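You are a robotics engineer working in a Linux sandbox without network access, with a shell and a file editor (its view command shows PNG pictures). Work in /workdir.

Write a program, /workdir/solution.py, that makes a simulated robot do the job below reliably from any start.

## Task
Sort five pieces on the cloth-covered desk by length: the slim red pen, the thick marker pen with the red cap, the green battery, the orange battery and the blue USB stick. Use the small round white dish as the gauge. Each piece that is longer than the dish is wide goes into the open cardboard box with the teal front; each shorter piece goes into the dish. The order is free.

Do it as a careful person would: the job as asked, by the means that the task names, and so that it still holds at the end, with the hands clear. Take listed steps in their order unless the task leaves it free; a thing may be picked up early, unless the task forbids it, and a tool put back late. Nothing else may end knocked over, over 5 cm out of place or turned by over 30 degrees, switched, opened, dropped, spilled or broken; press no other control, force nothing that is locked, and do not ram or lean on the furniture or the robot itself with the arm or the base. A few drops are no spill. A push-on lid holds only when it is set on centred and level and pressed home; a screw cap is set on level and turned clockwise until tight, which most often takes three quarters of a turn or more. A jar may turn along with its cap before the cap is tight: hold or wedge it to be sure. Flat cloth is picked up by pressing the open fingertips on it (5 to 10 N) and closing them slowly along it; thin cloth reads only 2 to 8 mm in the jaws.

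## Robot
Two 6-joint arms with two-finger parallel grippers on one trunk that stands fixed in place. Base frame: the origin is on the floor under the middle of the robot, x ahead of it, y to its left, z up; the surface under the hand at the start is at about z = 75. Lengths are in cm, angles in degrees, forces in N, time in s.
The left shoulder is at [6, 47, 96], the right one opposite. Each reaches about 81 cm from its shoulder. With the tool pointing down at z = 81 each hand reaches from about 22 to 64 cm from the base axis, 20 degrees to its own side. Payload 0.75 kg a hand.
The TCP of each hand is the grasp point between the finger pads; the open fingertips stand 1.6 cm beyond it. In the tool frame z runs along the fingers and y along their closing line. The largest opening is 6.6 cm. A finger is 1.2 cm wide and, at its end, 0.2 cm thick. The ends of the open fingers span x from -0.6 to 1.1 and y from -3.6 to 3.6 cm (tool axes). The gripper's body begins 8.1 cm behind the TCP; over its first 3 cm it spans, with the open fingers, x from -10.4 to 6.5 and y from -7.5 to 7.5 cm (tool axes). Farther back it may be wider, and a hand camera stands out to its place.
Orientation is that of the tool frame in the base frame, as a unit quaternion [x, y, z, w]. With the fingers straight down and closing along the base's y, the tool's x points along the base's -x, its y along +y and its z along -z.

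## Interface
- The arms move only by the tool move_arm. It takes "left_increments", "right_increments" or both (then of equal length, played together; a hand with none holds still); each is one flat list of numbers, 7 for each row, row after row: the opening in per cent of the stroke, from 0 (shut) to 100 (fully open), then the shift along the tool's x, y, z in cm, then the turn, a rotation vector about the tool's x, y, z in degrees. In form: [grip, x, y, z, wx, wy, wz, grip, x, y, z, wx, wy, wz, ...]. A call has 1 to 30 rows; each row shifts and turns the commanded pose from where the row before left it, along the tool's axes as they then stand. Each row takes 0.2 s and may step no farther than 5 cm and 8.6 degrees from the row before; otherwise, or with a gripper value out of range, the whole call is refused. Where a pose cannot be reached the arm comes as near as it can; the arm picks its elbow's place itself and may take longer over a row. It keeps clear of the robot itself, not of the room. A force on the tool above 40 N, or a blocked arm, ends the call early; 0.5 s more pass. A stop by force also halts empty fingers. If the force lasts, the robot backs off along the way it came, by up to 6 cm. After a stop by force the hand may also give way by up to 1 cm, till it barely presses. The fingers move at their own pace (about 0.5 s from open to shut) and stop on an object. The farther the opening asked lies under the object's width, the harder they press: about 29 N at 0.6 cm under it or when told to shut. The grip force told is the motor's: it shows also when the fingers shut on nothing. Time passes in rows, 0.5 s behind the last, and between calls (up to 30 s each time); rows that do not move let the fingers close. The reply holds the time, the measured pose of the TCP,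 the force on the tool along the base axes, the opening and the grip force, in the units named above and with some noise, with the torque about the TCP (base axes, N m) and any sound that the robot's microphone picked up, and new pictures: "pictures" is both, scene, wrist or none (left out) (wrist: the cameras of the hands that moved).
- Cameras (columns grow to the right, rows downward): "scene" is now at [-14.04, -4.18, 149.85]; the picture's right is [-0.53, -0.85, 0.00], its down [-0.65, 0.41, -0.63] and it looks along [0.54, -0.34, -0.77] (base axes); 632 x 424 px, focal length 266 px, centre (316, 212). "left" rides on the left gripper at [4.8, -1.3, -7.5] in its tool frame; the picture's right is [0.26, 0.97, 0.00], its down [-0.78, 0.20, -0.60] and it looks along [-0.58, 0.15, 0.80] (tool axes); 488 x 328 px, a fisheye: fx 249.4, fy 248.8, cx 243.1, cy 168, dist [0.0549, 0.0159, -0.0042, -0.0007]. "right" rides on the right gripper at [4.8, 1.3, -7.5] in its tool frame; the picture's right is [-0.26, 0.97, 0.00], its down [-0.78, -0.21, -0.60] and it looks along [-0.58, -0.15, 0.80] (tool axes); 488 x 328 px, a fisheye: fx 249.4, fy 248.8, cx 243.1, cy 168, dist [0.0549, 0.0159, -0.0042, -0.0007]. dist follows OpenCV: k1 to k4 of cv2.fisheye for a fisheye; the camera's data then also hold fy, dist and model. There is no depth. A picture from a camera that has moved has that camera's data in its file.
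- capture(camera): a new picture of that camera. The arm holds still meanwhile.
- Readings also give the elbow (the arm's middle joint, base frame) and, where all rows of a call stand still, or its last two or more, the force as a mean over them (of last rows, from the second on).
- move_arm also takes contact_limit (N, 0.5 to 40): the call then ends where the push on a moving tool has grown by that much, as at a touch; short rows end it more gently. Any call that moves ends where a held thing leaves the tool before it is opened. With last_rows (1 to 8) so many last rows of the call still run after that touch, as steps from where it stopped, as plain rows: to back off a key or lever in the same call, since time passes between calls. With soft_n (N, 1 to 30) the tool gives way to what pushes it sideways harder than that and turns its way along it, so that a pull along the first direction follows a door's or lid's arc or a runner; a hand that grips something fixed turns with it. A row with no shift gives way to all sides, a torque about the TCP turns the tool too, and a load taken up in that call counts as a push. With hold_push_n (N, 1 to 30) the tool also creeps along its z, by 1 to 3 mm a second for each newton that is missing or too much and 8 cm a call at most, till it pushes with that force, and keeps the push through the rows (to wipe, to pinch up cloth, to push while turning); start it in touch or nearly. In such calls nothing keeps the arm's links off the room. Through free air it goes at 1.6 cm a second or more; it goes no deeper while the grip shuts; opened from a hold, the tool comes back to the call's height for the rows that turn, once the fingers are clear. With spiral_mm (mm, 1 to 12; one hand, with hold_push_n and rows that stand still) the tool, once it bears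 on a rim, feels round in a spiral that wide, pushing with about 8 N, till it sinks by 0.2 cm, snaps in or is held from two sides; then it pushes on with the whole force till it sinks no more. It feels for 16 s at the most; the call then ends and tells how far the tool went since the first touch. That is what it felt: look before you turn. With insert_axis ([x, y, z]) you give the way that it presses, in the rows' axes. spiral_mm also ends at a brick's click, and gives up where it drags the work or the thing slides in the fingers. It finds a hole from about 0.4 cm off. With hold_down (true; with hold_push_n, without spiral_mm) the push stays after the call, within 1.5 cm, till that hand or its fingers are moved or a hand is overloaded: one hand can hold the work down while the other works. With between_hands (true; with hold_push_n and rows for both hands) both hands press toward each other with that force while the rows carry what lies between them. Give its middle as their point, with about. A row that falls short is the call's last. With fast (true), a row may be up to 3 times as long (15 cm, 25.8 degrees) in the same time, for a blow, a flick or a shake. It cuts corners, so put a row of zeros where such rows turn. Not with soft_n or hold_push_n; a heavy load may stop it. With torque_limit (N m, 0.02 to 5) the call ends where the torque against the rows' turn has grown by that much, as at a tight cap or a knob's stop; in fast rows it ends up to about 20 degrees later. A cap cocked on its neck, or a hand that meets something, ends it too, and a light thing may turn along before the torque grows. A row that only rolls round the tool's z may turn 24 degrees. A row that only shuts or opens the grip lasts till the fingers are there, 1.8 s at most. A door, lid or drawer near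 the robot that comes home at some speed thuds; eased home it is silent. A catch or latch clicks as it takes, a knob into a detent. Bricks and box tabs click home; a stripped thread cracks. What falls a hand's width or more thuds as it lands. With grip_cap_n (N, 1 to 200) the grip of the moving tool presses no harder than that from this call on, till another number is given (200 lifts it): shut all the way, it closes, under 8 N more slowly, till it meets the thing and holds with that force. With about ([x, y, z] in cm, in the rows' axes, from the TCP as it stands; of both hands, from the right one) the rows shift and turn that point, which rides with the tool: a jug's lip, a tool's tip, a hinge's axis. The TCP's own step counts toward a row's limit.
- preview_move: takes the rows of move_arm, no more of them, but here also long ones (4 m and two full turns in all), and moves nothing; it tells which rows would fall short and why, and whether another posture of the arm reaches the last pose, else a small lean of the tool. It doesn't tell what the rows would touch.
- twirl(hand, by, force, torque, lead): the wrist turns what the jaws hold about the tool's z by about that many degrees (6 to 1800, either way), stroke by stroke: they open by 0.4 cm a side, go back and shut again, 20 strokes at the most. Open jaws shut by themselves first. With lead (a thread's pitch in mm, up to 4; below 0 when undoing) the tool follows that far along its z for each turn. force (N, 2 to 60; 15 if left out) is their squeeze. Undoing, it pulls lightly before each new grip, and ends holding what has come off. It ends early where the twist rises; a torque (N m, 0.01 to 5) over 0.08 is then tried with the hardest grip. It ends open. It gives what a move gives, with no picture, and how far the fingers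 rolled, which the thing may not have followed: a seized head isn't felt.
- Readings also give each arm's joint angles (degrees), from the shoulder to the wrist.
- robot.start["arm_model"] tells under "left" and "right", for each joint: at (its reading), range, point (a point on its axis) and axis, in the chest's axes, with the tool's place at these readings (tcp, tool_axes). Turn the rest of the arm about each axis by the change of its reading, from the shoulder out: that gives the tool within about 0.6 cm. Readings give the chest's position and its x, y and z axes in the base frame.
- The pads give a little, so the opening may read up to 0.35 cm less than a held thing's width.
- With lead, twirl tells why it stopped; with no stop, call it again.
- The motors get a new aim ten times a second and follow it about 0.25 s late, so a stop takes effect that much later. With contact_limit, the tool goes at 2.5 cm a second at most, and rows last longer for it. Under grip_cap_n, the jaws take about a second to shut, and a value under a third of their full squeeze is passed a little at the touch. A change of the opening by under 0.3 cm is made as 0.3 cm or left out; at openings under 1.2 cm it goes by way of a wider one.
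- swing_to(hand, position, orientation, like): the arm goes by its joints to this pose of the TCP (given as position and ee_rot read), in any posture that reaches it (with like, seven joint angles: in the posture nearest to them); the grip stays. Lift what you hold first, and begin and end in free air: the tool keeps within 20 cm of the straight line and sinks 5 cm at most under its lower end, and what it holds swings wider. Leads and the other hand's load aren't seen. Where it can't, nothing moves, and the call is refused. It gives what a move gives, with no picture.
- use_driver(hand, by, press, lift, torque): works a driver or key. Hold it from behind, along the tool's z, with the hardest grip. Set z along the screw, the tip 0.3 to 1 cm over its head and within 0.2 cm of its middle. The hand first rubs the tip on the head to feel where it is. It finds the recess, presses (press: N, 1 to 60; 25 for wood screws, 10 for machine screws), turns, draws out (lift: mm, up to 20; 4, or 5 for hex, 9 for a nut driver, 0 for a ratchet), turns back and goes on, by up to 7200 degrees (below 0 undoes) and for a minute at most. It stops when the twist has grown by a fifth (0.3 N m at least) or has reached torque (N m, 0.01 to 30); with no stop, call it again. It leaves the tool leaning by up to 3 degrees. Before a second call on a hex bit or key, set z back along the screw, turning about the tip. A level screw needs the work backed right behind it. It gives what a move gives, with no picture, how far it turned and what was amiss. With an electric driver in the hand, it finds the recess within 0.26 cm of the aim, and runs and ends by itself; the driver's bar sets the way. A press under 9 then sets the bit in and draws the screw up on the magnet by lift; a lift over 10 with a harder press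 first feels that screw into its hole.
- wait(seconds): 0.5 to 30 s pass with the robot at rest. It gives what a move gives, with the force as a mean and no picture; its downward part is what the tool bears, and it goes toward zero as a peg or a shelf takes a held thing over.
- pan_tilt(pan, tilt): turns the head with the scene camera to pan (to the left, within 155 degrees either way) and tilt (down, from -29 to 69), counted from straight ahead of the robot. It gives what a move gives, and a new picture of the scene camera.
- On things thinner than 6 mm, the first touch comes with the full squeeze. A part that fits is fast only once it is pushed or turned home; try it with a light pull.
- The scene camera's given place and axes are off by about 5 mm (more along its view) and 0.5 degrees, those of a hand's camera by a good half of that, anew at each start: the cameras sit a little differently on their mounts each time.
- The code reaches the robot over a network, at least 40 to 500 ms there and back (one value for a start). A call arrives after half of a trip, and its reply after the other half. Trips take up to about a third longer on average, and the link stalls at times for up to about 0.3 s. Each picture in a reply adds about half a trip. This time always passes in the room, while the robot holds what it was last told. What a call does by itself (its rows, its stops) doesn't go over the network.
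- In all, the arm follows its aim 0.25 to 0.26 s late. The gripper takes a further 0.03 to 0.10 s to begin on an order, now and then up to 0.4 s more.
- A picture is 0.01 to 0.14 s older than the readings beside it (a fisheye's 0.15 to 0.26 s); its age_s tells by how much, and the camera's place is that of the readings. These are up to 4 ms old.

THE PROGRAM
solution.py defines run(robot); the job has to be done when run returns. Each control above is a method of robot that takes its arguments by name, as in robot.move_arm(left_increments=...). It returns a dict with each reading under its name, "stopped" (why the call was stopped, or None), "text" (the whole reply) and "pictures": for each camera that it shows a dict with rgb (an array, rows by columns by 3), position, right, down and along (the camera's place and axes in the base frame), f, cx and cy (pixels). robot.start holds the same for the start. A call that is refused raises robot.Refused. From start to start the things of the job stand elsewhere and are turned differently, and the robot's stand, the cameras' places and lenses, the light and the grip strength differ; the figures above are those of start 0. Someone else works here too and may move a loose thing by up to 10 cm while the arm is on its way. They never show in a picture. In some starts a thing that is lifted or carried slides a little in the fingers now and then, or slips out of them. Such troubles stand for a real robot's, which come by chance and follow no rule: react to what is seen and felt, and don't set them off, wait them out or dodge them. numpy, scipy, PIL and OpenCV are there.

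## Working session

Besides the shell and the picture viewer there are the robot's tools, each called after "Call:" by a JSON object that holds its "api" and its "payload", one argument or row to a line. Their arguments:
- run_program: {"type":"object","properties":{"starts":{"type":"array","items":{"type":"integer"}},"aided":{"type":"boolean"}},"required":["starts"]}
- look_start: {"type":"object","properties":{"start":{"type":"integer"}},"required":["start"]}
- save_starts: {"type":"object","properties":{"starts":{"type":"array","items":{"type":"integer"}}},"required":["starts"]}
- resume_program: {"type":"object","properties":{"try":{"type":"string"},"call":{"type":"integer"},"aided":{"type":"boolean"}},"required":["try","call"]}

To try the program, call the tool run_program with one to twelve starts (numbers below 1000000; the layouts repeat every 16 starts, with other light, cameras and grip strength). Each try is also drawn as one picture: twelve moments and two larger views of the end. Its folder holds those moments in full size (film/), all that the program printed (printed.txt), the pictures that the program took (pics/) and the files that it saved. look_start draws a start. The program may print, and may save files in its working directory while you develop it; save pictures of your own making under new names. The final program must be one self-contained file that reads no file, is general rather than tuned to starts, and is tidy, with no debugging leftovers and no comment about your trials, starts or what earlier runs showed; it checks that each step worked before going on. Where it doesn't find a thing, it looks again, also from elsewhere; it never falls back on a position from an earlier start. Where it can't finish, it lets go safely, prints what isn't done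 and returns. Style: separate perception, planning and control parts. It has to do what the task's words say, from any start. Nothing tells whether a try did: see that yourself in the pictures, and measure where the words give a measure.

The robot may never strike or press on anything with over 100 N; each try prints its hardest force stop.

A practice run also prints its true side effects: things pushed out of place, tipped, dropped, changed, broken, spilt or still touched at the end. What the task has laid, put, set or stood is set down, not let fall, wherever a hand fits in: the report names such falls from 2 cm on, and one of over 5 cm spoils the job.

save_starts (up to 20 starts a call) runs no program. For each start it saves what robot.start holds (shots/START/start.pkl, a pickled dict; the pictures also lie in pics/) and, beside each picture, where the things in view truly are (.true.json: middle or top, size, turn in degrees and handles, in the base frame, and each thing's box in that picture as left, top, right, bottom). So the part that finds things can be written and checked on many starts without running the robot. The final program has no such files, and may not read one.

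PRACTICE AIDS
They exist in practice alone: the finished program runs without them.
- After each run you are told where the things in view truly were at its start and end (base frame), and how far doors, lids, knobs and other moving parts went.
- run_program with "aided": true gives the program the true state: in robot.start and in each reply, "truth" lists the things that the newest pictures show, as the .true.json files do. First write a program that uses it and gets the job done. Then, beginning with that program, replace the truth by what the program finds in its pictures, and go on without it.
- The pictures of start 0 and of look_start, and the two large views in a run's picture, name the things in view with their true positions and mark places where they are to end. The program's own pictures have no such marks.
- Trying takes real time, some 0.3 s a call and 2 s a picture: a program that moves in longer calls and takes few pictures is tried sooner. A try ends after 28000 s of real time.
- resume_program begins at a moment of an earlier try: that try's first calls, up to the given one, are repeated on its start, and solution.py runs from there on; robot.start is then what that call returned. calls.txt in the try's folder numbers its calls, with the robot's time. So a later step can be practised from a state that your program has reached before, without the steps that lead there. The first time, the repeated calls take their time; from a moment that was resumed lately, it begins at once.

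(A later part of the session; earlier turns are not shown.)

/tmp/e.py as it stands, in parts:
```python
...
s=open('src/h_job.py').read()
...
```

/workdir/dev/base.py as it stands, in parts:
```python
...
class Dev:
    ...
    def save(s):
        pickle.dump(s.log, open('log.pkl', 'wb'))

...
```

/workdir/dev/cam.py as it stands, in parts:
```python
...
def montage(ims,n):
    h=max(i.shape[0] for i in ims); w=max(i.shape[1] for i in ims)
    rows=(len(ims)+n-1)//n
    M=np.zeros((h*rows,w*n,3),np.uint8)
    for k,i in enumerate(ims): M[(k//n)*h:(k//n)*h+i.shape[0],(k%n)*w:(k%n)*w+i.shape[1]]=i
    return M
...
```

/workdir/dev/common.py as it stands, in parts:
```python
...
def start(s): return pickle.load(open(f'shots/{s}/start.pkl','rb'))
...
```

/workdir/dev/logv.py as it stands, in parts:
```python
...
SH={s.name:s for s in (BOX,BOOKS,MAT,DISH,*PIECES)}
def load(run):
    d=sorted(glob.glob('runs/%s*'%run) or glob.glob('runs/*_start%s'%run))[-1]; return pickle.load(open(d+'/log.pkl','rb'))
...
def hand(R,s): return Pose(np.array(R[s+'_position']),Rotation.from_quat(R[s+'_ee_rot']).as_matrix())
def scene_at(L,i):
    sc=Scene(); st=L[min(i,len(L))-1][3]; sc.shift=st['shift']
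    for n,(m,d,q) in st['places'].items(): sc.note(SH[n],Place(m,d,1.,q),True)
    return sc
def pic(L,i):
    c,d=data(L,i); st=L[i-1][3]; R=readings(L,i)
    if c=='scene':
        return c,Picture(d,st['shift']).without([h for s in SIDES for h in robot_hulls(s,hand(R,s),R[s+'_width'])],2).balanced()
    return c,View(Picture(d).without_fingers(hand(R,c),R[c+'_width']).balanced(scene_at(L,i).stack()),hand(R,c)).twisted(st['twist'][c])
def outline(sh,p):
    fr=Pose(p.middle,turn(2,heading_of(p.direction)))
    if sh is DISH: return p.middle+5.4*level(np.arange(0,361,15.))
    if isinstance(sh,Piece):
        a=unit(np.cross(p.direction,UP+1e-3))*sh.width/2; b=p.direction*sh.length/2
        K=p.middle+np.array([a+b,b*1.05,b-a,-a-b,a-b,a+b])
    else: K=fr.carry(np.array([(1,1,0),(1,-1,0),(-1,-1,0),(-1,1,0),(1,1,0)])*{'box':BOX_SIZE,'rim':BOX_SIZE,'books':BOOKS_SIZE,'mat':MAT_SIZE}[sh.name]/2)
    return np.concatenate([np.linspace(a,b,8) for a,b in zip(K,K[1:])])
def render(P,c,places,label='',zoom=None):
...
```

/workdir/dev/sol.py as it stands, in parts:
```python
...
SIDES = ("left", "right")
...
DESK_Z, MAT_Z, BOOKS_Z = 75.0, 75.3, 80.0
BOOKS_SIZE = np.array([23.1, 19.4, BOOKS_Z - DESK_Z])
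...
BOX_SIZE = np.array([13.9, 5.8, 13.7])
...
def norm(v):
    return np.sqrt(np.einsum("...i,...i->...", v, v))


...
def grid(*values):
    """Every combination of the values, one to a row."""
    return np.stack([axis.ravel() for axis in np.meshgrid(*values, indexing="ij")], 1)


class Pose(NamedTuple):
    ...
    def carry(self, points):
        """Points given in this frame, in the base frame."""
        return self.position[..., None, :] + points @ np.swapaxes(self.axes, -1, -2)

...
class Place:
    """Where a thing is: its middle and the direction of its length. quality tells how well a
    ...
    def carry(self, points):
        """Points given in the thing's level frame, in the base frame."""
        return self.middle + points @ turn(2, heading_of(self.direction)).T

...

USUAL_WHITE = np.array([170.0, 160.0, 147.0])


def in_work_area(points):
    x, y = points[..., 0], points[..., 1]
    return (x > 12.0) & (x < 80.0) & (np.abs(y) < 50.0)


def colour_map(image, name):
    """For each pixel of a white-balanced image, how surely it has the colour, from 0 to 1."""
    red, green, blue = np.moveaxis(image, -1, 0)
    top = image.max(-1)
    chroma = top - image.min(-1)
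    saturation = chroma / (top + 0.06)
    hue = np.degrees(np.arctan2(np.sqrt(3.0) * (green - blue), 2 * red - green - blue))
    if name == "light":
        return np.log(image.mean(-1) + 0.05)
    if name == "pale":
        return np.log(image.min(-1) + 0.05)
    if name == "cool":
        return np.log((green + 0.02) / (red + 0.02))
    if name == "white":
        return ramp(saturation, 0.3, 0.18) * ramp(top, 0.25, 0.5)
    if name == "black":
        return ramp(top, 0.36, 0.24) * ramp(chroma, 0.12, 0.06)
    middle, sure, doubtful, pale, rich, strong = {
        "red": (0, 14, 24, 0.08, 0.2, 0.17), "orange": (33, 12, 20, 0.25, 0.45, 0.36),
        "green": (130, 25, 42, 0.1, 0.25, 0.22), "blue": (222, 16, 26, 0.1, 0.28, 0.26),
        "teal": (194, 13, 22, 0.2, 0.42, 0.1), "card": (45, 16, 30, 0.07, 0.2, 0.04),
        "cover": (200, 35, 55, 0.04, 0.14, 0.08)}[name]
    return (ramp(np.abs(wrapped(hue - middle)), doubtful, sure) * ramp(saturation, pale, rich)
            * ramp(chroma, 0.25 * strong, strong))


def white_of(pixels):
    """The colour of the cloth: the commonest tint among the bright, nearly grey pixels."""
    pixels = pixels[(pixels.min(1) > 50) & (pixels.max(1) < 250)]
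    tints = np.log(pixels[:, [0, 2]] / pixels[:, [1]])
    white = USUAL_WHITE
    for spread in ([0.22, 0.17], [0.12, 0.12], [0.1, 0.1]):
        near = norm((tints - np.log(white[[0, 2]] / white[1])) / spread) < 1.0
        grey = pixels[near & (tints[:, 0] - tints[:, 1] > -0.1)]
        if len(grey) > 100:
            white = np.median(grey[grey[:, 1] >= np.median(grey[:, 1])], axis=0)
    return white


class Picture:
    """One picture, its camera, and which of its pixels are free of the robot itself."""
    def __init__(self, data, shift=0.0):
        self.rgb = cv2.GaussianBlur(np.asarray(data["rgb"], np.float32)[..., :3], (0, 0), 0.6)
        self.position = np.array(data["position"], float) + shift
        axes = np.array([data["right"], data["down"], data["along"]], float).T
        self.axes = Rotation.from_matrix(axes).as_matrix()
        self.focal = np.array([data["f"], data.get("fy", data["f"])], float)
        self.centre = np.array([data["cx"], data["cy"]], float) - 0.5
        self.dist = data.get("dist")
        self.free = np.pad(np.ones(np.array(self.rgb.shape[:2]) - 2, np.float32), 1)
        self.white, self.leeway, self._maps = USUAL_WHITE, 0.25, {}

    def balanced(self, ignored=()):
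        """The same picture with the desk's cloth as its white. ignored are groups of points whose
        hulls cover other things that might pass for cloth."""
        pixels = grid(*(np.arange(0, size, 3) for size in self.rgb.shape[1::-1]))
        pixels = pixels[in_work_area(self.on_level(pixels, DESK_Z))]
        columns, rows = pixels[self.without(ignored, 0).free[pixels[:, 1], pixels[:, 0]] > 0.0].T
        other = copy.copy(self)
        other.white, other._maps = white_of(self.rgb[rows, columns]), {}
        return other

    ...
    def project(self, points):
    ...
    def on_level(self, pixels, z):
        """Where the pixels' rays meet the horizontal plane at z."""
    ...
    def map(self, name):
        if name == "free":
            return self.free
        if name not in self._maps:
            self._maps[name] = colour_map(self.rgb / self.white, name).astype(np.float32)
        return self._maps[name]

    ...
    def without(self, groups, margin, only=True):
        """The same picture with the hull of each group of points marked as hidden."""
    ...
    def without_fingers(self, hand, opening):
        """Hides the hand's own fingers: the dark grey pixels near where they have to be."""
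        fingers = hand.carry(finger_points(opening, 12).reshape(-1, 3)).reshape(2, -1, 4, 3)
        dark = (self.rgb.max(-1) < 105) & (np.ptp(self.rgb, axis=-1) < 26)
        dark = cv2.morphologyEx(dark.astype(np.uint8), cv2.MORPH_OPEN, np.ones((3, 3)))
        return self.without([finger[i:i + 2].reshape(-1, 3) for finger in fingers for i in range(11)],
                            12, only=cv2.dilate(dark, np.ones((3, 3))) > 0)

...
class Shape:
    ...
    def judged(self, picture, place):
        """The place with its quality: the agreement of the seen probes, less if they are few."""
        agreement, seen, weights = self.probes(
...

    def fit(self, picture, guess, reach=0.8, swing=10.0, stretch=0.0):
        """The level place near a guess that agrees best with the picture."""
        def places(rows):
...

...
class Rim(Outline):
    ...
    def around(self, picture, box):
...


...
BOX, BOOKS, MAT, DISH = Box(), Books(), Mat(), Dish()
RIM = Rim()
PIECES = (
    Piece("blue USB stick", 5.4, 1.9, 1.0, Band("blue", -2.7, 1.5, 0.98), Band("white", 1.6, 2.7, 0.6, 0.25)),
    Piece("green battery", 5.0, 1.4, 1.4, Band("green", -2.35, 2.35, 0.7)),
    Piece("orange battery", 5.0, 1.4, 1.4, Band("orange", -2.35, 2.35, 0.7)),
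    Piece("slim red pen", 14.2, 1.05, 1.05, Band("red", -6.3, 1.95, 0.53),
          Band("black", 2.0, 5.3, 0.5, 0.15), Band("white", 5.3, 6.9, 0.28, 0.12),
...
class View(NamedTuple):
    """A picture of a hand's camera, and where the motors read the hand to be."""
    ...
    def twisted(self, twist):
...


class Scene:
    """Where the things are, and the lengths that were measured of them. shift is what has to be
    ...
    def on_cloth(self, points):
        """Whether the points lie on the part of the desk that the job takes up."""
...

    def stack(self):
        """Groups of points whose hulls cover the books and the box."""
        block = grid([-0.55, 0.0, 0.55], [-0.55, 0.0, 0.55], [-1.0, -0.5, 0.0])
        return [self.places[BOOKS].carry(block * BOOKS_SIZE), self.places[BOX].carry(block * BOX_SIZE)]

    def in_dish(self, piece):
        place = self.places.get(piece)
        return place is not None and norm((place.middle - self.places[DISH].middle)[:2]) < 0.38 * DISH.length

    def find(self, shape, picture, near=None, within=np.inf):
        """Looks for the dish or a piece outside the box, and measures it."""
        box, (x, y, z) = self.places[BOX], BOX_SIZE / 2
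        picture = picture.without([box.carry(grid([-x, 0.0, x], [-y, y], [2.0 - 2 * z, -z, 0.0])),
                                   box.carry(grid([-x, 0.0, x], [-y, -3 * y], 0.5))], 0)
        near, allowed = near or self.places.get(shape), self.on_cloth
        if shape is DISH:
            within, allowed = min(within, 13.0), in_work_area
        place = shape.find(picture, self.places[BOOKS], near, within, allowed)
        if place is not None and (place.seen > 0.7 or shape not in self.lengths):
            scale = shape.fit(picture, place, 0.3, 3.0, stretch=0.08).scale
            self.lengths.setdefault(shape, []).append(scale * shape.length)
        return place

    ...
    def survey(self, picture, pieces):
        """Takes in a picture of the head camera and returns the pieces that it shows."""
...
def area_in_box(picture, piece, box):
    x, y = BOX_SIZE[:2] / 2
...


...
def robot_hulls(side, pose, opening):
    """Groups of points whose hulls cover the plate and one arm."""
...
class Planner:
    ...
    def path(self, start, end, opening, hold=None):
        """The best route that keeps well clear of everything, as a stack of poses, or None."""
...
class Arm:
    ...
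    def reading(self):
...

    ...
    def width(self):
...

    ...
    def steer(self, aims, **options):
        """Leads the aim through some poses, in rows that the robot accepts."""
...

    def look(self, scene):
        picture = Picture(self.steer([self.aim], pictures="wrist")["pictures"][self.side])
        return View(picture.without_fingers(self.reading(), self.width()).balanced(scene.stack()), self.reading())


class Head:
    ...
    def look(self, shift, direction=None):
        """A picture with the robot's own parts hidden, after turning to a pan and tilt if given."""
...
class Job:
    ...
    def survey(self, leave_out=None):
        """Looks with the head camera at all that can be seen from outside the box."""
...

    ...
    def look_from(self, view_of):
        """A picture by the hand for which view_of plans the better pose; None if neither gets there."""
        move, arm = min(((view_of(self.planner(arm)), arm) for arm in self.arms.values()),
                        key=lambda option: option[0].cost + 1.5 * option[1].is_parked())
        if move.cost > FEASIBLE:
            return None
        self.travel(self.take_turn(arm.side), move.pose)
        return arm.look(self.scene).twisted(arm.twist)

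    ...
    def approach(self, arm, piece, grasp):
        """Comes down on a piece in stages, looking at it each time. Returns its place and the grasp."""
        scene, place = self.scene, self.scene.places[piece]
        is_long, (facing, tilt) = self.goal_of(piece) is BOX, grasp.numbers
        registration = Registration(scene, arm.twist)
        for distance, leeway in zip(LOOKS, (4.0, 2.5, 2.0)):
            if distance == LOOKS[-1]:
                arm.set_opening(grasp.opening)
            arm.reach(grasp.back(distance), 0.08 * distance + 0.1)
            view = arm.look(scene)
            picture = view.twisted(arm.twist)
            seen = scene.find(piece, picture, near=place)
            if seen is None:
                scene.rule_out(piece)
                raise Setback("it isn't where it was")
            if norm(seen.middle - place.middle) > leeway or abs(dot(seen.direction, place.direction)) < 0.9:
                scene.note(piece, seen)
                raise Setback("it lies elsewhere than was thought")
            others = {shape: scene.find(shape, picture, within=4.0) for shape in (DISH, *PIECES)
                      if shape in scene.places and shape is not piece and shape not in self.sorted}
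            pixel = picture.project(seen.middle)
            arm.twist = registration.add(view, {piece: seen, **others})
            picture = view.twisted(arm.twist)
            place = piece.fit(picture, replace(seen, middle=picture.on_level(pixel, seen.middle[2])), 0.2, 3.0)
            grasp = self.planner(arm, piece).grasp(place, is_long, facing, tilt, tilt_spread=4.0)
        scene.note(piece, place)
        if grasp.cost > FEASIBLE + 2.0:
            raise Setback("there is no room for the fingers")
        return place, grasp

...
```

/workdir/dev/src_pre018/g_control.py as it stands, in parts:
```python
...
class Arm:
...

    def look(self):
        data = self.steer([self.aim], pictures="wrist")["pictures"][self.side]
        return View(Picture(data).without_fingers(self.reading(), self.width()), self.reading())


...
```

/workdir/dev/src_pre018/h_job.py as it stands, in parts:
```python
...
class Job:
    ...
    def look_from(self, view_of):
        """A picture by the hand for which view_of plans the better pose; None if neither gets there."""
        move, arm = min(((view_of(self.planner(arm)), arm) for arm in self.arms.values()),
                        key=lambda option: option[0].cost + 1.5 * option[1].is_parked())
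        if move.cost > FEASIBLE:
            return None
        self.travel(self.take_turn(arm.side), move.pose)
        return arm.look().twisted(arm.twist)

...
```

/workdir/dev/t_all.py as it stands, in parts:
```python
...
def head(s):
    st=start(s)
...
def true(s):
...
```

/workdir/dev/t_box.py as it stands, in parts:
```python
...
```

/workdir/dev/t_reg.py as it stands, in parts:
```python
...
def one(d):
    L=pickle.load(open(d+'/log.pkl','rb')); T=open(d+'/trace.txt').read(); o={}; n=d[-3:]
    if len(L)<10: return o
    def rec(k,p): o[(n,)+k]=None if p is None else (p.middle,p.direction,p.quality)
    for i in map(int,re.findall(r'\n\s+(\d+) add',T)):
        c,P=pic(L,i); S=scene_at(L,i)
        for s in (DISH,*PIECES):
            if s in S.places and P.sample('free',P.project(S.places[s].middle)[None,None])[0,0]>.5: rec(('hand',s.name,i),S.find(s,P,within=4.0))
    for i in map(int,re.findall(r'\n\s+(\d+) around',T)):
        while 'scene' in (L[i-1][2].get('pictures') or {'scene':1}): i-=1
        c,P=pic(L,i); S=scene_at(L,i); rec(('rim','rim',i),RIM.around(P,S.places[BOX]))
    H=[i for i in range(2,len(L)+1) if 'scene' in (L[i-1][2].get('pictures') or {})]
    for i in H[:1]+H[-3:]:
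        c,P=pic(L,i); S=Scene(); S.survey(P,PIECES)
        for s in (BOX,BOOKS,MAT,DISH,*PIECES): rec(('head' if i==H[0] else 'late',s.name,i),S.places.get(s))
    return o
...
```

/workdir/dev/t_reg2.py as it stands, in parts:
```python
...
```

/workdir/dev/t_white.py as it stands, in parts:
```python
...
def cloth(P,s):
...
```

```bash
cd /workdir && cat > dev/t_reg3.py <<'EOF'
from logv import *
A,B=(pickle.load(open('v/reg_%s.pkl'%t,'rb')) for t in('old','new'))
SH['rim']=RIM
ims=[]
for n,name,i in [('143','rim',180),('271','rim',187),('130','blue USB stick',105),('138','blue USB stick',87),('141','blue USB stick',141),('131','slim red pen',91)]:
    d=[x for x in sorted(glob.glob('runs/01[1237]_*')) if x.endswith(n)][-1]
    L=pickle.load(open(d+'/log.pkl','rb'))
    c,P=pic(L,i); S=scene_at(L,i); s=SH[name]; k=(n,'rim' if name=='rim' else 'hand',name,i)
    a=A[k]; b=B[k]
    pa=Place(a[0],a[1]); j=s.judged(P,pa)
    print(n,name,i,'old q %.2f'%a[2],'new at old q %.2f seen %.2f'%(j.quality,j.seen),'new',b and np.round(b[0]-a[0],1), b and round(b[2],2),'white',P.white.round())
    im=render(P,c,{s:pa},'%s %d %s'%(n,i,name))
    if b: cv2.polylines(im,[np.int32(P.project(outline(s,Place(b[0],b[1])))*16)],False,(0,255,0),1,cv2.LINE_AA,4)
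    ims.append(im)
save('v/m.png',montage(ims,3))
for T in (A,B): print(np.percentile([v[2] for k,v in T.items() if k[1]=='rim' and v],[0,2,5,10,50]), sum(v is None for k,v in T.items() if k[1]=='rim'))
EOF
python3 dev/t_reg3.py; grep -B3 -A3 "180 around\|181 around" runs/013_start143/trace.txt | cut -c1-200;  grep -B3 -A3 "187 around\|188 around" runs/017_start271/trace.txt | cut -c1-200
```

```text
143 rim 180 old q 0.75 new at old q 0.59 seen 0.94 new [0.3 1.6 0. ] 0.66 white [152. 126. 103.]
271 rim 187 old q 0.70 new at old q 0.64 seen 0.94 new [0.1 1.5 0. ] 0.67 white [140. 129. 113.]
130 blue USB stick 105 old q 0.59 new at old q 0.46 seen 0.76 new None None white [158. 142. 126.]
138 blue USB stick 87 old q 0.79 new at old q 0.77 seen 0.98 new [-1.4  0.9 -0. ] 0.76 white [179. 162. 140.]
141 blue USB stick 141 old q 0.76 new at old q 0.73 seen 1.00 new [-1.6  0.7  0. ] 0.74 white [210. 191. 166.]
131 slim red pen 91 old q 0.64 new at old q 0.64 seen 0.45 new None None white [118. 110.  97.]
[0.58 0.62 0.65 0.7  0.88] 0
[0.55 0.57 0.59 0.62 0.86] 0
   175 path -> path25/116
>> 177 sight_box left thick marker pen
   177 path -> path48/103
   181 around -> P([ 36.2  -16.01  93.7 ] d[0.06 1.   0.  ] q0.75)
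   181 sight_box -> ([0.8  0.05 0.  ],[ 0.9  -3.99 -3.99])
   181 path -> path35/102
>> 183 approach left thick marker pen
   182 path -> path25/116
>> 184 sight_box left thick marker pen
   184 path -> path46/103
   188 around -> P([ 36.31 -16.14  93.7 ] d[0.05 1.   0.  ] q0.70)
   188 sight_box -> ([1.24 0.21 0.  ],[ 1.51 -3.96 -3.36])
   188 path -> path33/102
>> 190 approach left thick marker pen
```

View /workdir/v/m.png

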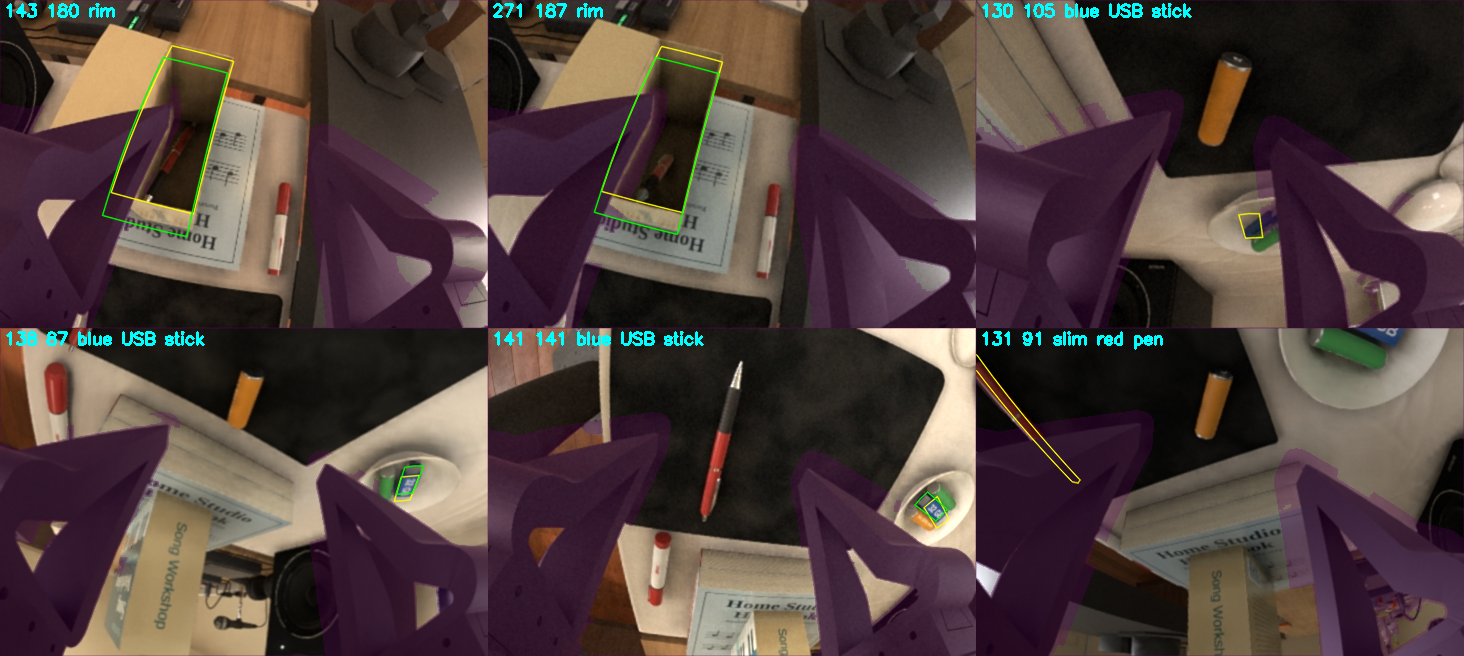

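```bash
cd /workdir && cat > /tmp/e.py <<'EOF'
import sys; sys.path.insert(0,'dev'); from ed import sub
sub('b_picture.py','''    def balanced(self, ignored=()):
        """The same picture with the desk's cloth as its white. ignored are groups of points whose
        hulls cover other things that might pass for cloth."""
        pixels = grid(*(np.arange(0, size, 3) for size in self.rgb.shape[1::-1]))
        pixels = pixels[in_work_area(self.on_level(pixels, DESK_Z))]
''','''    def balanced(self, on_cloth=in_work_area, ignored=()):
        """The same picture with the desk's cloth as its white. ignored are groups of points whose
        hulls cover other things that might pass for cloth."""
        pixels = grid(*(np.arange(0, size, 3) for size in self.rgb.shape[1::-1]))
        pixels = pixels[on_cloth(self.on_level(pixels, DESK_Z))]
''')
sub('d_scene.py','''    def stack(self):
        """Groups of points whose hulls cover the books and the box."""
        block = grid([-0.55, 0.0, 0.55], [-0.55, 0.0, 0.55], [-1.0, -0.5, 0.0])
        return [self.places[BOOKS].carry(block * BOOKS_SIZE), self.places[BOX].carry(block * BOX_SIZE)]
''','''    def box_hulls(self):
        """Groups of points whose hulls cover the box and its lid."""
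        box, (x, y, z) = self.places[BOX], BOX_SIZE / 2
        return [box.carry(grid([-x, 0.0, x], [-y, y], [2.0 - 2 * z, -z, 0.0])),
                box.carry(grid([-x, 0.0, x], [-y, -3 * y], 0.5))]

    def balanced(self, picture):
        """A hand's picture with the cloth as its white, however much of it the books and the box fill."""
        books = self.places[BOOKS].carry(grid([-0.55, 0.0, 0.55], [-0.55, 0.0, 0.55], [-1.0, 0.0]) * BOOKS_SIZE)
        return picture.balanced(self.on_cloth, [books, *self.box_hulls()])
''')
sub('d_scene.py','''        box, (x, y, z) = self.places[BOX], BOX_SIZE / 2
        picture = picture.without([box.carry(grid([-x, 0.0, x], [-y, y], [2.0 - 2 * z, -z, 0.0])),
                                   box.carry(grid([-x, 0.0, x], [-y, -3 * y], 0.5))], 0)
''','''        picture = picture.without(self.box_hulls(), 0)
''')
sub('g_control.py','''picture.without_fingers(self.reading(), self.width()).balanced(scene.stack())''','''scene.balanced(picture.without_fingers(self.reading(), self.width()))''')
EOF
python3 /tmp/e.py; sh dev/build.sh; awk 'length>120' dev/sol.py
sed -i "23s/.*/    return c,View(scene_at(L,i).balanced(Picture(d).without_fingers(hand(R,c),R[c+'_width'])),hand(R,c)).twisted(st['twist'][c])/" dev/logv.py
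cat > dev/t_tint.py <<'EOF'
"""steadiness of the white's tint over the hand pictures of a run, and the box areas"""
from logv import *
import re
from multiprocessing import Pool
def one(d):
    L=pickle.load(open(d+'/log.pkl','rb')); T=open(d+'/trace.txt').read(); o=[]; ar=[]
    if len(L)<10: return o,ar
    for c in SIDES:
        I=[i for i in range(1,len(L)+1) if c in (L[i-1][2].get('pictures') or {})]
        if len(I)<4: continue
        W=[]
        for i in I:
            _,P=pic(L,i); W.append([np.log(w[0]/w[2]) for w in (P.white,P.balanced().white)]+[P.white[1],(P.white==USUAL_WHITE).all()])
        W=np.array(W); m=np.median(W[:,0])
        o+=[(int(d[-3:]),i,w[0]-m,w[1]-m,w[2],w[3]) for i,w in zip(I,W)]
    for i,a in re.findall(r'\n\s+(\d+) area ([\d.]+)',T):
        i=int(i); c,P=pic(L,i); S=scene_at(L,i); box=S.places[BOX]
        ar.append((int(d[-3:]),i,float(a),area_in_box(P,PIECES[4],RIM.around(P,box) or box)))
    return o,ar
if __name__=='__main__':
    with Pool(2) as p: R=p.map(one,sorted(glob.glob('runs/01[1237]_*')))
    A=np.array([r for o,_ in R for r in o]); print(len(A),np.percentile(A[:,2:5],[0,1,5,50,95,99,100],axis=0),A[:,5].sum())
    print(A[np.argsort(-np.abs(A[:,2]))[:12]])
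    for _,ar in R: print(ar and ar[0][0],' '.join('%.2f/%.2f'%a[2:] for a in ar))
EOF
time python3 dev/t_tint.py;  python3 dev/t_reg.py new; python3 dev/t_reg2.py | grep "hand\|rim"
```

```text
1007 [[ -0.18  -0.26  88.58]
 [ -0.08  -0.2  104.35]
 [ -0.03  -0.1  112.35]
 [  0.     0.   152.99]
 [  0.09   0.07 184.99]
 [  0.12   0.11 201.49]
 [  0.32   0.34 220.11]] 26.0
[[143.   131.     0.32   0.33 134.93   0.  ]
 [145.   154.     0.19   0.07 109.91   0.  ]
 [207.   212.    -0.18  -0.03 122.13   0.  ]
 [271.   252.    -0.17  -0.1  135.19   0.  ]
 [143.   212.    -0.17   0.   137.93   0.  ]
 [129.   126.     0.14  -0.11 116.06   0.  ]
 [161.   128.     0.13   0.13 122.02   0.  ]
 [191.   189.     0.13  -0.01 105.97   0.  ]
 [130.   140.     0.13   0.08 116.73   0.  ]
 [223.   184.     0.13  -0.16 103.78   0.  ]
 [144.   157.    -0.13   0.02 160.     1.  ]
 [161.   170.     0.13   0.12 128.58   0.  ]]
129 3.08/3.08 6.35/6.07
130 3.26/3.20 6.61/6.13
133 3.31/3.20 4.47/4.26 4.23/4.07 4.58/4.39
134 2.23/2.30 5.90/6.00
137 1.71/1.52 6.87/6.75
140 3.06/2.91 5.38/5.01
128 2.63/2.60 6.66/6.63
131 3.59/3.40 7.49/7.19
132 2.77/2.66 6.21/5.92
135 1.91/1.75 3.65/3.30
136 2.11/1.96 4.08/3.95
138 2.23/2.10 5.31/5.19
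139 2.51/2.29 6.76/6.37
141 1.97/1.92 5.54/5.38
142 1.56/1.49 7.25/7.20
143 4.24/4.38 4.03/3.17 6.76/7.16
144 3.03/3.00 8.02/7.83
145 2.77/2.74 6.26/5.82
146 1.95/1.83 3.70/3.51
147 2.42/2.22 5.04/4.73
150 2.55/2.44 6.57/6.36
153 2.55/2.30 5.11/4.67
160 2.41/2.38 6.82/6.72
161 2.55/2.62 4.85/4.38
191 2.89/2.85 6.21/6.25
207 3.18/3.14 6.50/6.44
223 3.25/3.16 8.33/7.88
[] 
255 2.21/2.15 6.28/6.02
271 1.92/1.84 5.53/5.17
('hand', 'blue USB stick') 184 dq -0.002 lost 2 ['130:105', '140:93'] won 1 ['144:85'] moved 3 ['138:87', '141:141', '153:142']
('hand', 'dish') 127 dq -0.002 lost 0 [] won 1 ['142:92'] moved 0 []
('hand', 'green battery') 279 dq -0.002 lost 1 ['142:221'] won 1 ['191:133'] moved 0 []
('hand', 'orange battery') 259 dq -0.000 lost 0 [] won 0 [] moved 0 []
('hand', 'slim red pen') 192 dq 0.002 lost 0 [] won 1 ['133:47'] moved 1 ['131:88']
('hand', 'thick marker pen') 169 dq 0.028 lost 0 [] won 1 ['145:10'] moved 0 []
('rim', 'rim') 127 dq -0.024 lost 0 [] won 0 [] moved 3 ['143:180', '191:125', '271:187']
real	0m23.831s
user	0m44.999s
sys	0m0.610s
```

```bash
cd /workdir && cat > dev/t_rim2.py <<'EOF'
from logv import *
import re, sol, inspect
from multiprocessing import Pool
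A=pickle.load(open('v/reg_old.pkl','rb'))
SRC=inspect.getsource(sol.colour_map)
VAR=['(45, 16, 30, 0.07, 0.2, 0.04)','(50, 20, 34, 0.04, 0.14, 0.03)','(50, 20, 34, 0.02, 0.1, 0.02)','(55, 25, 40, 0.03, 0.12, 0.03)','(45, 16, 30, 0.04, 0.14, 0.03)','whole']
def one(d):
    L=pickle.load(open(d+'/log.pkl','rb')); T=open(d+'/trace.txt').read(); o=[]; n=d[-3:]
    for i in map(int,re.findall(r'\n\s+(\d+) around',T)):
        while 'scene' in (L[i-1][2].get('pictures') or {'scene':1}): i-=1
        c,P=pic(L,i); S=scene_at(L,i); a=A[n,'rim','rim',i]; row=[int(n),i,a[2]]
        for v in VAR:
            exec(SRC.replace(VAR[0],VAR[0] if v=='whole' else v),sol.__dict__); P._maps={}
            r=RIM.around(P.balanced() if v=='whole' else P,S.places[BOX])
            row+=[r.quality,norm(r.middle-a[0])] if r else [0,9]
        o.append(row)
    return o
if __name__=='__main__':
    with Pool(2) as p: R=p.map(one,sorted(glob.glob('runs/01[1237]_*')))
    B=np.array([r for o in R for r in o]); print('old',np.percentile(B[:,2],[0,5,50]))
    for k,v in enumerate(VAR): print(v,np.percentile(B[:,3+2*k],[0,5,50]),np.percentile(B[:,4+2*k],[50,90,97,100]),B[B[:,4+2*k]>.6,:2].astype(int).tolist())
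EOF
time python3 dev/t_rim2.py
```

```text
old [0.58 0.65 0.88]
(45, 16, 30, 0.07, 0.2, 0.04) [0.54 0.58 0.85] [0.05 0.21 0.64 1.61] [[139, 220], [143, 180], [191, 125], [271, 187]]
(50, 20, 34, 0.04, 0.14, 0.03) [0.42 0.63 0.89] [0.03 0.12 0.87 2.15] [[143, 171], [143, 180], [207, 224], [255, 131], [271, 135]]
(50, 20, 34, 0.02, 0.1, 0.02) [0.4  0.64 0.89] [0.04 0.17 0.99 2.15] [[137, 192], [131, 175], [143, 171], [147, 233], [255, 131], [271, 135]]
(55, 25, 40, 0.03, 0.12, 0.03) [0.4  0.63 0.89] [0.03 0.12 0.39 2.16] [[137, 192], [143, 171], [255, 131], [271, 135]]
(45, 16, 30, 0.04, 0.14, 0.03) [0.43 0.63 0.89] [0.03 0.13 0.9  2.15] [[143, 171], [143, 180], [207, 224], [255, 131], [271, 135]]
whole [0.56 0.62 0.86] [0.03 0.12 0.23 0.99] [[130, 184]]
real	0m45.188s
user	1m26.325s
sys	0m1.795s
```

```bash
cd /workdir && cat > /tmp/e.py <<'EOF'
import sys; sys.path.insert(0,'dev'); from ed import sub
s=open('src/d_scene.py').read()
a=s.index('    def box_hulls'); b=s.index('    def in_dish')
s=s[:a]+'''    def for_pieces(self, picture):
        """The picture with the box and its lid hidden, and with the cloth alone as its white,
        however much of the view the books fill."""
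        box, (x, y, z) = self.places[BOX], BOX_SIZE / 2
        picture = picture.without([box.carry(grid([-x, 0.0, x], [-y, y], [2.0 - 2 * z, -z, 0.0])),
                                   box.carry(grid([-x, 0.0, x], [-y, -3 * y], 0.5))], 0)
        books = self.places[BOOKS].carry(grid([-0.55, 0.0, 0.55], [-0.55, 0.0, 0.55], [-1.0, 0.0]) * BOOKS_SIZE)
        return picture.balanced(self.on_cloth, ignored=[books])

'''+s[b:]
s=s.replace("picture = picture.without(self.box_hulls(), 0)\n","picture = self.for_pieces(picture)\n")
open('src/d_scene.py','w').write(s)
sub('g_control.py','''    def look(self, scene):
        picture = Picture(self.steer([self.aim], pictures="wrist")["pictures"][self.side])
        return View(scene.balanced(picture.without_fingers(self.reading(), self.width())), self.reading())''','''    def look(self):
        data = self.steer([self.aim], pictures="wrist")["pictures"][self.side]
        return View(Picture(data).without_fingers(self.reading(), self.width()).balanced(), self.reading())''')
s=open('src/h_job.py').read().replace('arm.look(self.scene)','arm.look()').replace('arm.look(scene)','arm.look()')
open('src/h_job.py','w').write(s)
sub('h_job.py','''            picture = view.twisted(arm.twist)
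            place = piece.fit(''','''            picture = scene.for_pieces(view.twisted(arm.twist))
            place = piece.fit(''')
sub('b_picture.py','''    top = image.max(-1)
    chroma = top - image.min(-1)
    saturation = chroma / (top + 0.06)
    hue = np.degrees(np.arctan2(np.sqrt(3.0) * (green - blue), 2 * red - green - blue))
    if name == "light":
        return np.log(image.mean(-1) + 0.05)
    if name == "pale":
        return np.log(image.min(-1) + 0.05)
''','''    top, bottom = np.maximum(np.maximum(red, green), blue), np.minimum(np.minimum(red, green), blue)
    chroma = top - bottom
    saturation = chroma / (top + 0.06)
    if name == "light":
        return np.log((red + green + blue) / 3 + 0.05)
    if name == "pale":
        return np.log(bottom + 0.05)
''')
sub('b_picture.py','''    middle, sure, doubtful, pale, rich, strong = {''','''    hue = np.degrees(np.arctan2(np.sqrt(3.0) * (green - blue), 2 * red - green - blue))
    middle, sure, doubtful, pale, rich, strong = {''')
EOF
python3 /tmp/e.py; sh dev/build.sh; awk 'length>120' dev/sol.py
sed -i "23s/.*/    return c,View(Picture(d).without_fingers(hand(R,c),R[c+'_width']).balanced(),hand(R,c)).twisted(st['twist'][c])/" dev/logv.py
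time python3 dev/t_all.py; time python3 dev/t_reg.py new; python3 dev/t_reg2.py; python3 dev/t_tint.py | tail -30 | tr '\n' ';'
```

```text
51 3 sat0.51  | slim r off 0.8 4.3 -180 q0.84/0.80 s1.00
335 15 sat0.54  | books off -1.7 0.2 -2 q0.44/0.43 s1.00
437 5 sat0.58  | dish MISS q0.74 s1.00 | blue U MISS q0.92 s1.00
box              n173 e [-0.28  0.07] sd [0.22 0.23] dy sd 1.3 q[0.43 0.73 0.85 0.94] len[0. 0. 0. 0. 0.]
books            n173 e [ 0.09 -0.01] sd [0.49 0.16] dy sd 0.8 q[0.37 0.39 0.49 0.71] len[0. 0. 0. 0. 0.]
mat              n173 e [-0.13 -0.08] sd [0.2  0.08] dy sd 0.5 q[0.65 0.68 0.77 0.91] len[0. 0. 0. 0. 0.]
dish             n172 e [0.07 0.06] sd [0.28 0.2 ] dy sd 0.0 q[0.58 0.61 0.65 0.71] len[ 9.82 10.32 10.85 11.42 11.59]
blue USB stick   n172 e [0.04 0.01] sd [0.1  0.11] dy sd 1.9 q[0.74 0.82 0.88 0.95] len[5.19 5.31 5.56 5.83 6.03]
green battery    n173 e [0.05 0.05] sd [0.12 0.12] dy sd 2.6 q[0.9  0.91 0.93 0.96] len[4.62 4.71 5.05 5.35 5.5 ]
orange battery   n173 e [ 0.1  -0.01] sd [0.14 0.08] dy sd 3.3 q[0.83 0.84 0.88 0.92] len[4.15 4.36 4.8  5.32 5.66]
slim red pen     n173 e [0.05 0.02] sd [0.23 0.36] dy sd 1.2 q[0.64 0.7  0.8  0.86] len[12.23 12.7  13.95 15.   15.8 ]
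thick marker pen n160 e [-0.12  0.01] sd [0.19 0.21] dy sd 0.8 q[0.64 0.77 0.81 0.86] len[13.   13.05 13.28 13.59 13.84]
teal sat [0.33 0.4  0.44 0.48 0.55 0.65] hue [190.87 191.6  195.95 198.67 198.95]
('hand', 'blue USB stick') 183 dq -0.002 lost 3 ['130:105', '140:93', '139:93'] won 0 [] moved 3 ['138:87', '141:141', '153:142']
('hand', 'dish') 127 dq -0.002 lost 0 [] won 0 [] moved 0 []
('hand', 'green battery') 279 dq -0.001 lost 1 ['142:221'] won 1 ['191:133'] moved 0 []
('hand', 'orange battery') 259 dq 0.000 lost 0 [] won 0 [] moved 0 []
('hand', 'slim red pen') 192 dq 0.001 lost 0 [] won 1 ['133:47'] moved 1 ['131:88']
('hand', 'thick marker pen') 169 dq 0.028 lost 0 [] won 1 ['145:10'] moved 0 []
('head', 'blue USB stick') 29 dq 0.017 lost 0 [] won 0 [] moved 0 []
('head', 'books') 29 dq -0.010 lost 0 [] won 0 [] moved 1 ['160:3']
('head', 'box') 29 dq 0.072 lost 0 [] won 0 [] moved 0 []
('head', 'dish') 29 dq 0.000 lost 0 [] won 0 [] moved 0 []
('head', 'green battery') 29 dq 0.002 lost 0 [] won 0 [] moved 0 []
('head', 'mat') 29 dq -0.016 lost 0 [] won 0 [] moved 0 []
('head', 'orange battery') 29 dq -0.001 lost 0 [] won 0 [] moved 0 []
('head', 'slim red pen') 29 dq 0.004 lost 0 [] won 0 [] moved 0 []
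('head', 'thick marker pen') 23 dq 0.000 lost 0 [] won 0 [] moved 0 []
('late', 'blue USB stick') 49 dq 0.015 lost 1 ['144:201'] won 15 ['131:176', '131:211', '131:226', '132:190'] moved 2 ['141:215', '150:216']
('late', 'books') 87 dq -0.006 lost 0 [] won 0 [] moved 6 ['160:203', '160:229', '160:244', '255:227']
('late', 'box') 87 dq 0.072 lost 0 [] won 0 [] moved 0 []
('late', 'dish') 10 dq 0.008 lost 0 [] won 2 ['223:234', '255:211'] moved 0 []
('late', 'green battery') 65 dq 0.036 lost 0 [] won 3 ['146:309', '146:325', '207:211'] moved 0 []
('late', 'mat') 87 dq -0.015 lost 0 [] won 0 [] moved 0 []
('late', 'orange battery') 72 dq 0.022 lost 0 [] won 4 ['131:211', '131:226', '145:177', '145:222'] moved 0 []
('late', 'slim red pen') 0 dq 0.000 lost 0 [] won 0 [] moved 0 []
('late', 'thick marker pen') 22 dq -0.001 lost 0 [] won 0 [] moved 0 []
('rim', 'rim') 127 dq -0.004 lost 0 [] won 0 [] moved 0 []
129 3.08/3.10 6.35/6.17;130 3.26/3.15 6.61/6.13;133 3.31/3.31 4.47/4.32 4.23/4.10 4.58/4.27;134 2.23/2.24 5.90/5.92;137 1.71/1.56 6.87/6.78;140 3.06/2.85 5.38/4.93;128 2.63/2.46 6.66/6.37;131 3.59/3.41 7.49/7.23;132 2.77/2.60 6.21/5.90;135 1.91/1.66 3.65/3.15;136 2.11/1.98 4.08/3.95;138 2.23/2.13 5.31/5.21;139 2.51/2.26 6.76/6.39;141 1.97/1.94 5.54/5.43;142 1.56/1.53 7.25/7.20;143 4.24/4.19 4.03/3.56 6.76/6.84;144 3.03/2.60 8.02/7.03;145 2.77/2.75 6.26/5.90;146 1.95/1.78 3.70/3.50;147 2.42/2.23 5.04/4.74;150 2.55/2.41 6.57/6.34;153 2.55/2.28 5.11/4.68;160 2.41/2.29 6.82/6.58;161 2.55/2.61 4.85/4.30;191 2.89/2.77 6.21/6.26;207 3.18/3.02 6.50/6.56;223 3.25/3.01 8.33/7.49;[] ;255 2.21/2.15 6.28/6.10;271 1.92/1.75 5.53/5.26;
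real	1m21.014s
user	2m30.461s
sys	0m6.851s

real	1m40.158s
user	3m8.399s
sys	0m4.176s
```

```bash
cd /workdir && cat > /tmp/t.py <<'EOF'
import sys; sys.path.insert(0,'dev')
from t_all import *
R=pickle.load(open('v/all.pkl','rb'))
low=sorted([(o['thick marker pen'][4],s) for s,o,b in R if 'thick marker pen' in o and o['thick marker pen'][0]])[:3]; print(low)
ims=[]
for s in (437,low[0][1],low[1][1]):
    P=head(s); S=Scene(); S.survey(P,PIECES); Q=S.for_pieces(P)
    print(s,P.white,Q.white)
    pixels=grid(*(np.arange(0,n,3) for n in P.rgb.shape[1::-1])); pixels=pixels[S.on_cloth(P.on_level(pixels,DESK_Z))]
    v=P.rgb[pixels[:,1],pixels[:,0]][Q.free[pixels[:,1],pixels[:,0]]>0]; v=v[v.min(1)>50]; print(len(v),np.percentile(v,[10,50,90],axis=0))
    ims.append(render(Q,'scene',S.places,str(s)))
save('v/m.png',montage(ims,3))
EOF
python3 /tmp/t.py
```

```text
[(np.float64(0.6357370705026237), 437), (np.float64(0.7589406210170457), 364), (np.float64(0.7620548170533115), 0)]
437 [161.97 130.61  99.64] [170. 160. 147.]
1464 [[ 98.9   78.88  59.  ]
 [124.6  102.17  78.91]
 [169.02 137.38 106.16]]
437 [161.97 130.61  99.64] [170. 160. 147.]
1464 [[ 98.9   78.88  59.  ]
 [124.6  102.17  78.91]
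 [169.02 137.38 106.16]]
364 [132.56 127.17 114.81] [130.68 125.82 113.09]
1000 [[ 76.91  75.19  67.25]
 [104.11 103.61  96.11]
 [137.06 133.08 121.6 ]]
```

View /workdir/v/m.png

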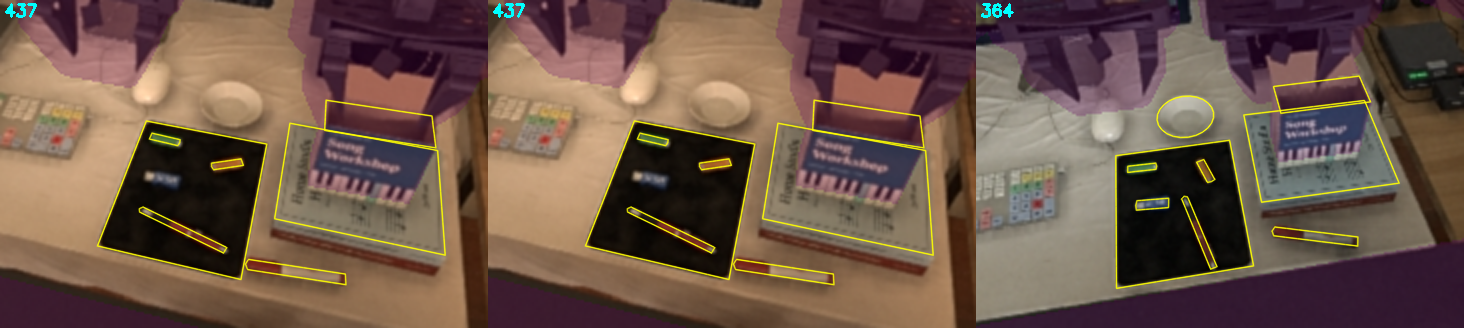

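```bash
cd /workdir && cat > /tmp/e.py <<'EOF'
import sys; sys.path.insert(0,'dev'); from ed import sub
sub('b_picture.py','''USUAL_WHITE = np.array([170.0, 160.0, 147.0])


def in_work_area''','''def in_work_area''')
sub('b_picture.py','''def white_of(pixels):
    """The colour of the cloth: the commonest tint among the bright, nearly grey pixels."""''','''def white_of(pixels, white):
    """The colour of the cloth: the commonest tint among the bright pixels, near a first guess."""''')
sub('b_picture.py','''    white = USUAL_WHITE
    for spread''','''    for spread''')
sub('b_picture.py','''USUAL_WHITE, 0.25, {}''','''np.array([170.0, 160.0, 147.0]), 0.25, {}''')
sub('b_picture.py','''white_of(self.rgb[rows, columns]), {}''','''white_of(self.rgb[rows, columns], self.white), {}''')
EOF
python3 /tmp/e.py; sh dev/build.sh; awk 'length>120' dev/sol.py
cat > dev/t_cast.py <<'EOF'
"""the head's survey under an added colour cast and gain"""
from t_all import *
def one(a):
    s,cast=a; st=start(s); d=dict(st['pictures']['scene']); d['rgb']=np.clip(d['rgb']*np.array(cast),0,255).astype(np.uint8)
    P=Picture(d).without([h for k in SIDES for h in robot_hulls(k,hand(st,k),st[k+'_width'])],2).balanced()
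    S=Scene(); S.survey(P,PIECES); T=true(s)
    return s,cast,[sh.name[:6] for sh in T if (sh not in S.places or norm((S.places[sh].middle-T[sh].middle)[:2])>3.2) and not (sh is PIECES[4] and s%16==15)]
if __name__=='__main__':
    SS=[437,428,319,364,335,0,1,2,3,4,5,6]
    with Pool(2) as p: R=p.map(one,[(s,c) for s in SS for c in [(1.07,1,.92),(.93,1,1.08),(1,1.05,1),(1,.95,1),(.75,.75,.75),(1.25,1.25,1.25)]])
    for r in R:
        if r[2]: print(r)
EOF
python3 dev/t_all.py;  python3 dev/t_reg.py new; python3 dev/t_reg2.py | grep "hand\|rim"; python3 dev/t_cast.py
```

```text
51 3 sat0.51  | slim r off 0.8 4.3 -180 q0.84/0.80 s1.00
335 15 sat0.54  | books off -1.7 0.2 -2 q0.44/0.43 s1.00
box              n173 e [-0.28  0.07] sd [0.22 0.23] dy sd 1.3 q[0.43 0.73 0.85 0.94] len[0. 0. 0. 0. 0.]
books            n173 e [ 0.09 -0.01] sd [0.49 0.16] dy sd 0.8 q[0.37 0.39 0.49 0.71] len[0. 0. 0. 0. 0.]
mat              n173 e [-0.13 -0.08] sd [0.2  0.08] dy sd 0.5 q[0.65 0.68 0.77 0.91] len[0. 0. 0. 0. 0.]
dish             n173 e [0.07 0.06] sd [0.29 0.2 ] dy sd 0.0 q[0.58 0.61 0.65 0.71] len[ 9.82 10.32 10.85 11.42 11.59]
blue USB stick   n173 e [0.04 0.01] sd [0.1  0.11] dy sd 1.9 q[0.74 0.82 0.88 0.95] len[5.19 5.31 5.56 5.88 6.03]
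green battery    n173 e [0.05 0.05] sd [0.12 0.12] dy sd 2.6 q[0.9  0.91 0.93 0.96] len[4.63 4.73 5.05 5.35 5.5 ]
orange battery   n173 e [ 0.1  -0.01] sd [0.15 0.09] dy sd 3.3 q[0.83 0.84 0.87 0.92] len[4.15 4.36 4.8  5.25 5.66]
slim red pen     n173 e [0.05 0.02] sd [0.24 0.36] dy sd 1.2 q[0.64 0.71 0.8  0.86] len[12.23 12.7  13.95 15.   15.8 ]
thick marker pen n160 e [-0.12  0.01] sd [0.19 0.21] dy sd 0.8 q[0.76 0.77 0.81 0.86] len[13.   13.05 13.28 13.59 13.84]
teal sat [0.33 0.4  0.44 0.48 0.55 0.65] hue [190.87 191.6  195.95 198.67 198.95]
('hand', 'blue USB stick') 183 dq -0.002 lost 3 ['130:105', '140:93', '139:93'] won 0 [] moved 3 ['138:87', '141:141', '153:142']
('hand', 'dish') 127 dq -0.002 lost 0 [] won 0 [] moved 0 []
('hand', 'green battery') 279 dq -0.001 lost 1 ['142:221'] won 2 ['143:134', '191:133'] moved 0 []
('hand', 'orange battery') 259 dq 0.000 lost 0 [] won 0 [] moved 0 []
('hand', 'slim red pen') 192 dq 0.003 lost 0 [] won 1 ['133:47'] moved 1 ['131:88']
('hand', 'thick marker pen') 169 dq 0.028 lost 0 [] won 1 ['145:10'] moved 0 []
('rim', 'rim') 127 dq -0.004 lost 0 [] won 0 [] moved 0 []
(437, (1.07, 1, 0.92), ['box', 'books', 'mat', 'dish', 'blue U', 'green ', 'orange', 'slim r', 'thick '])
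```

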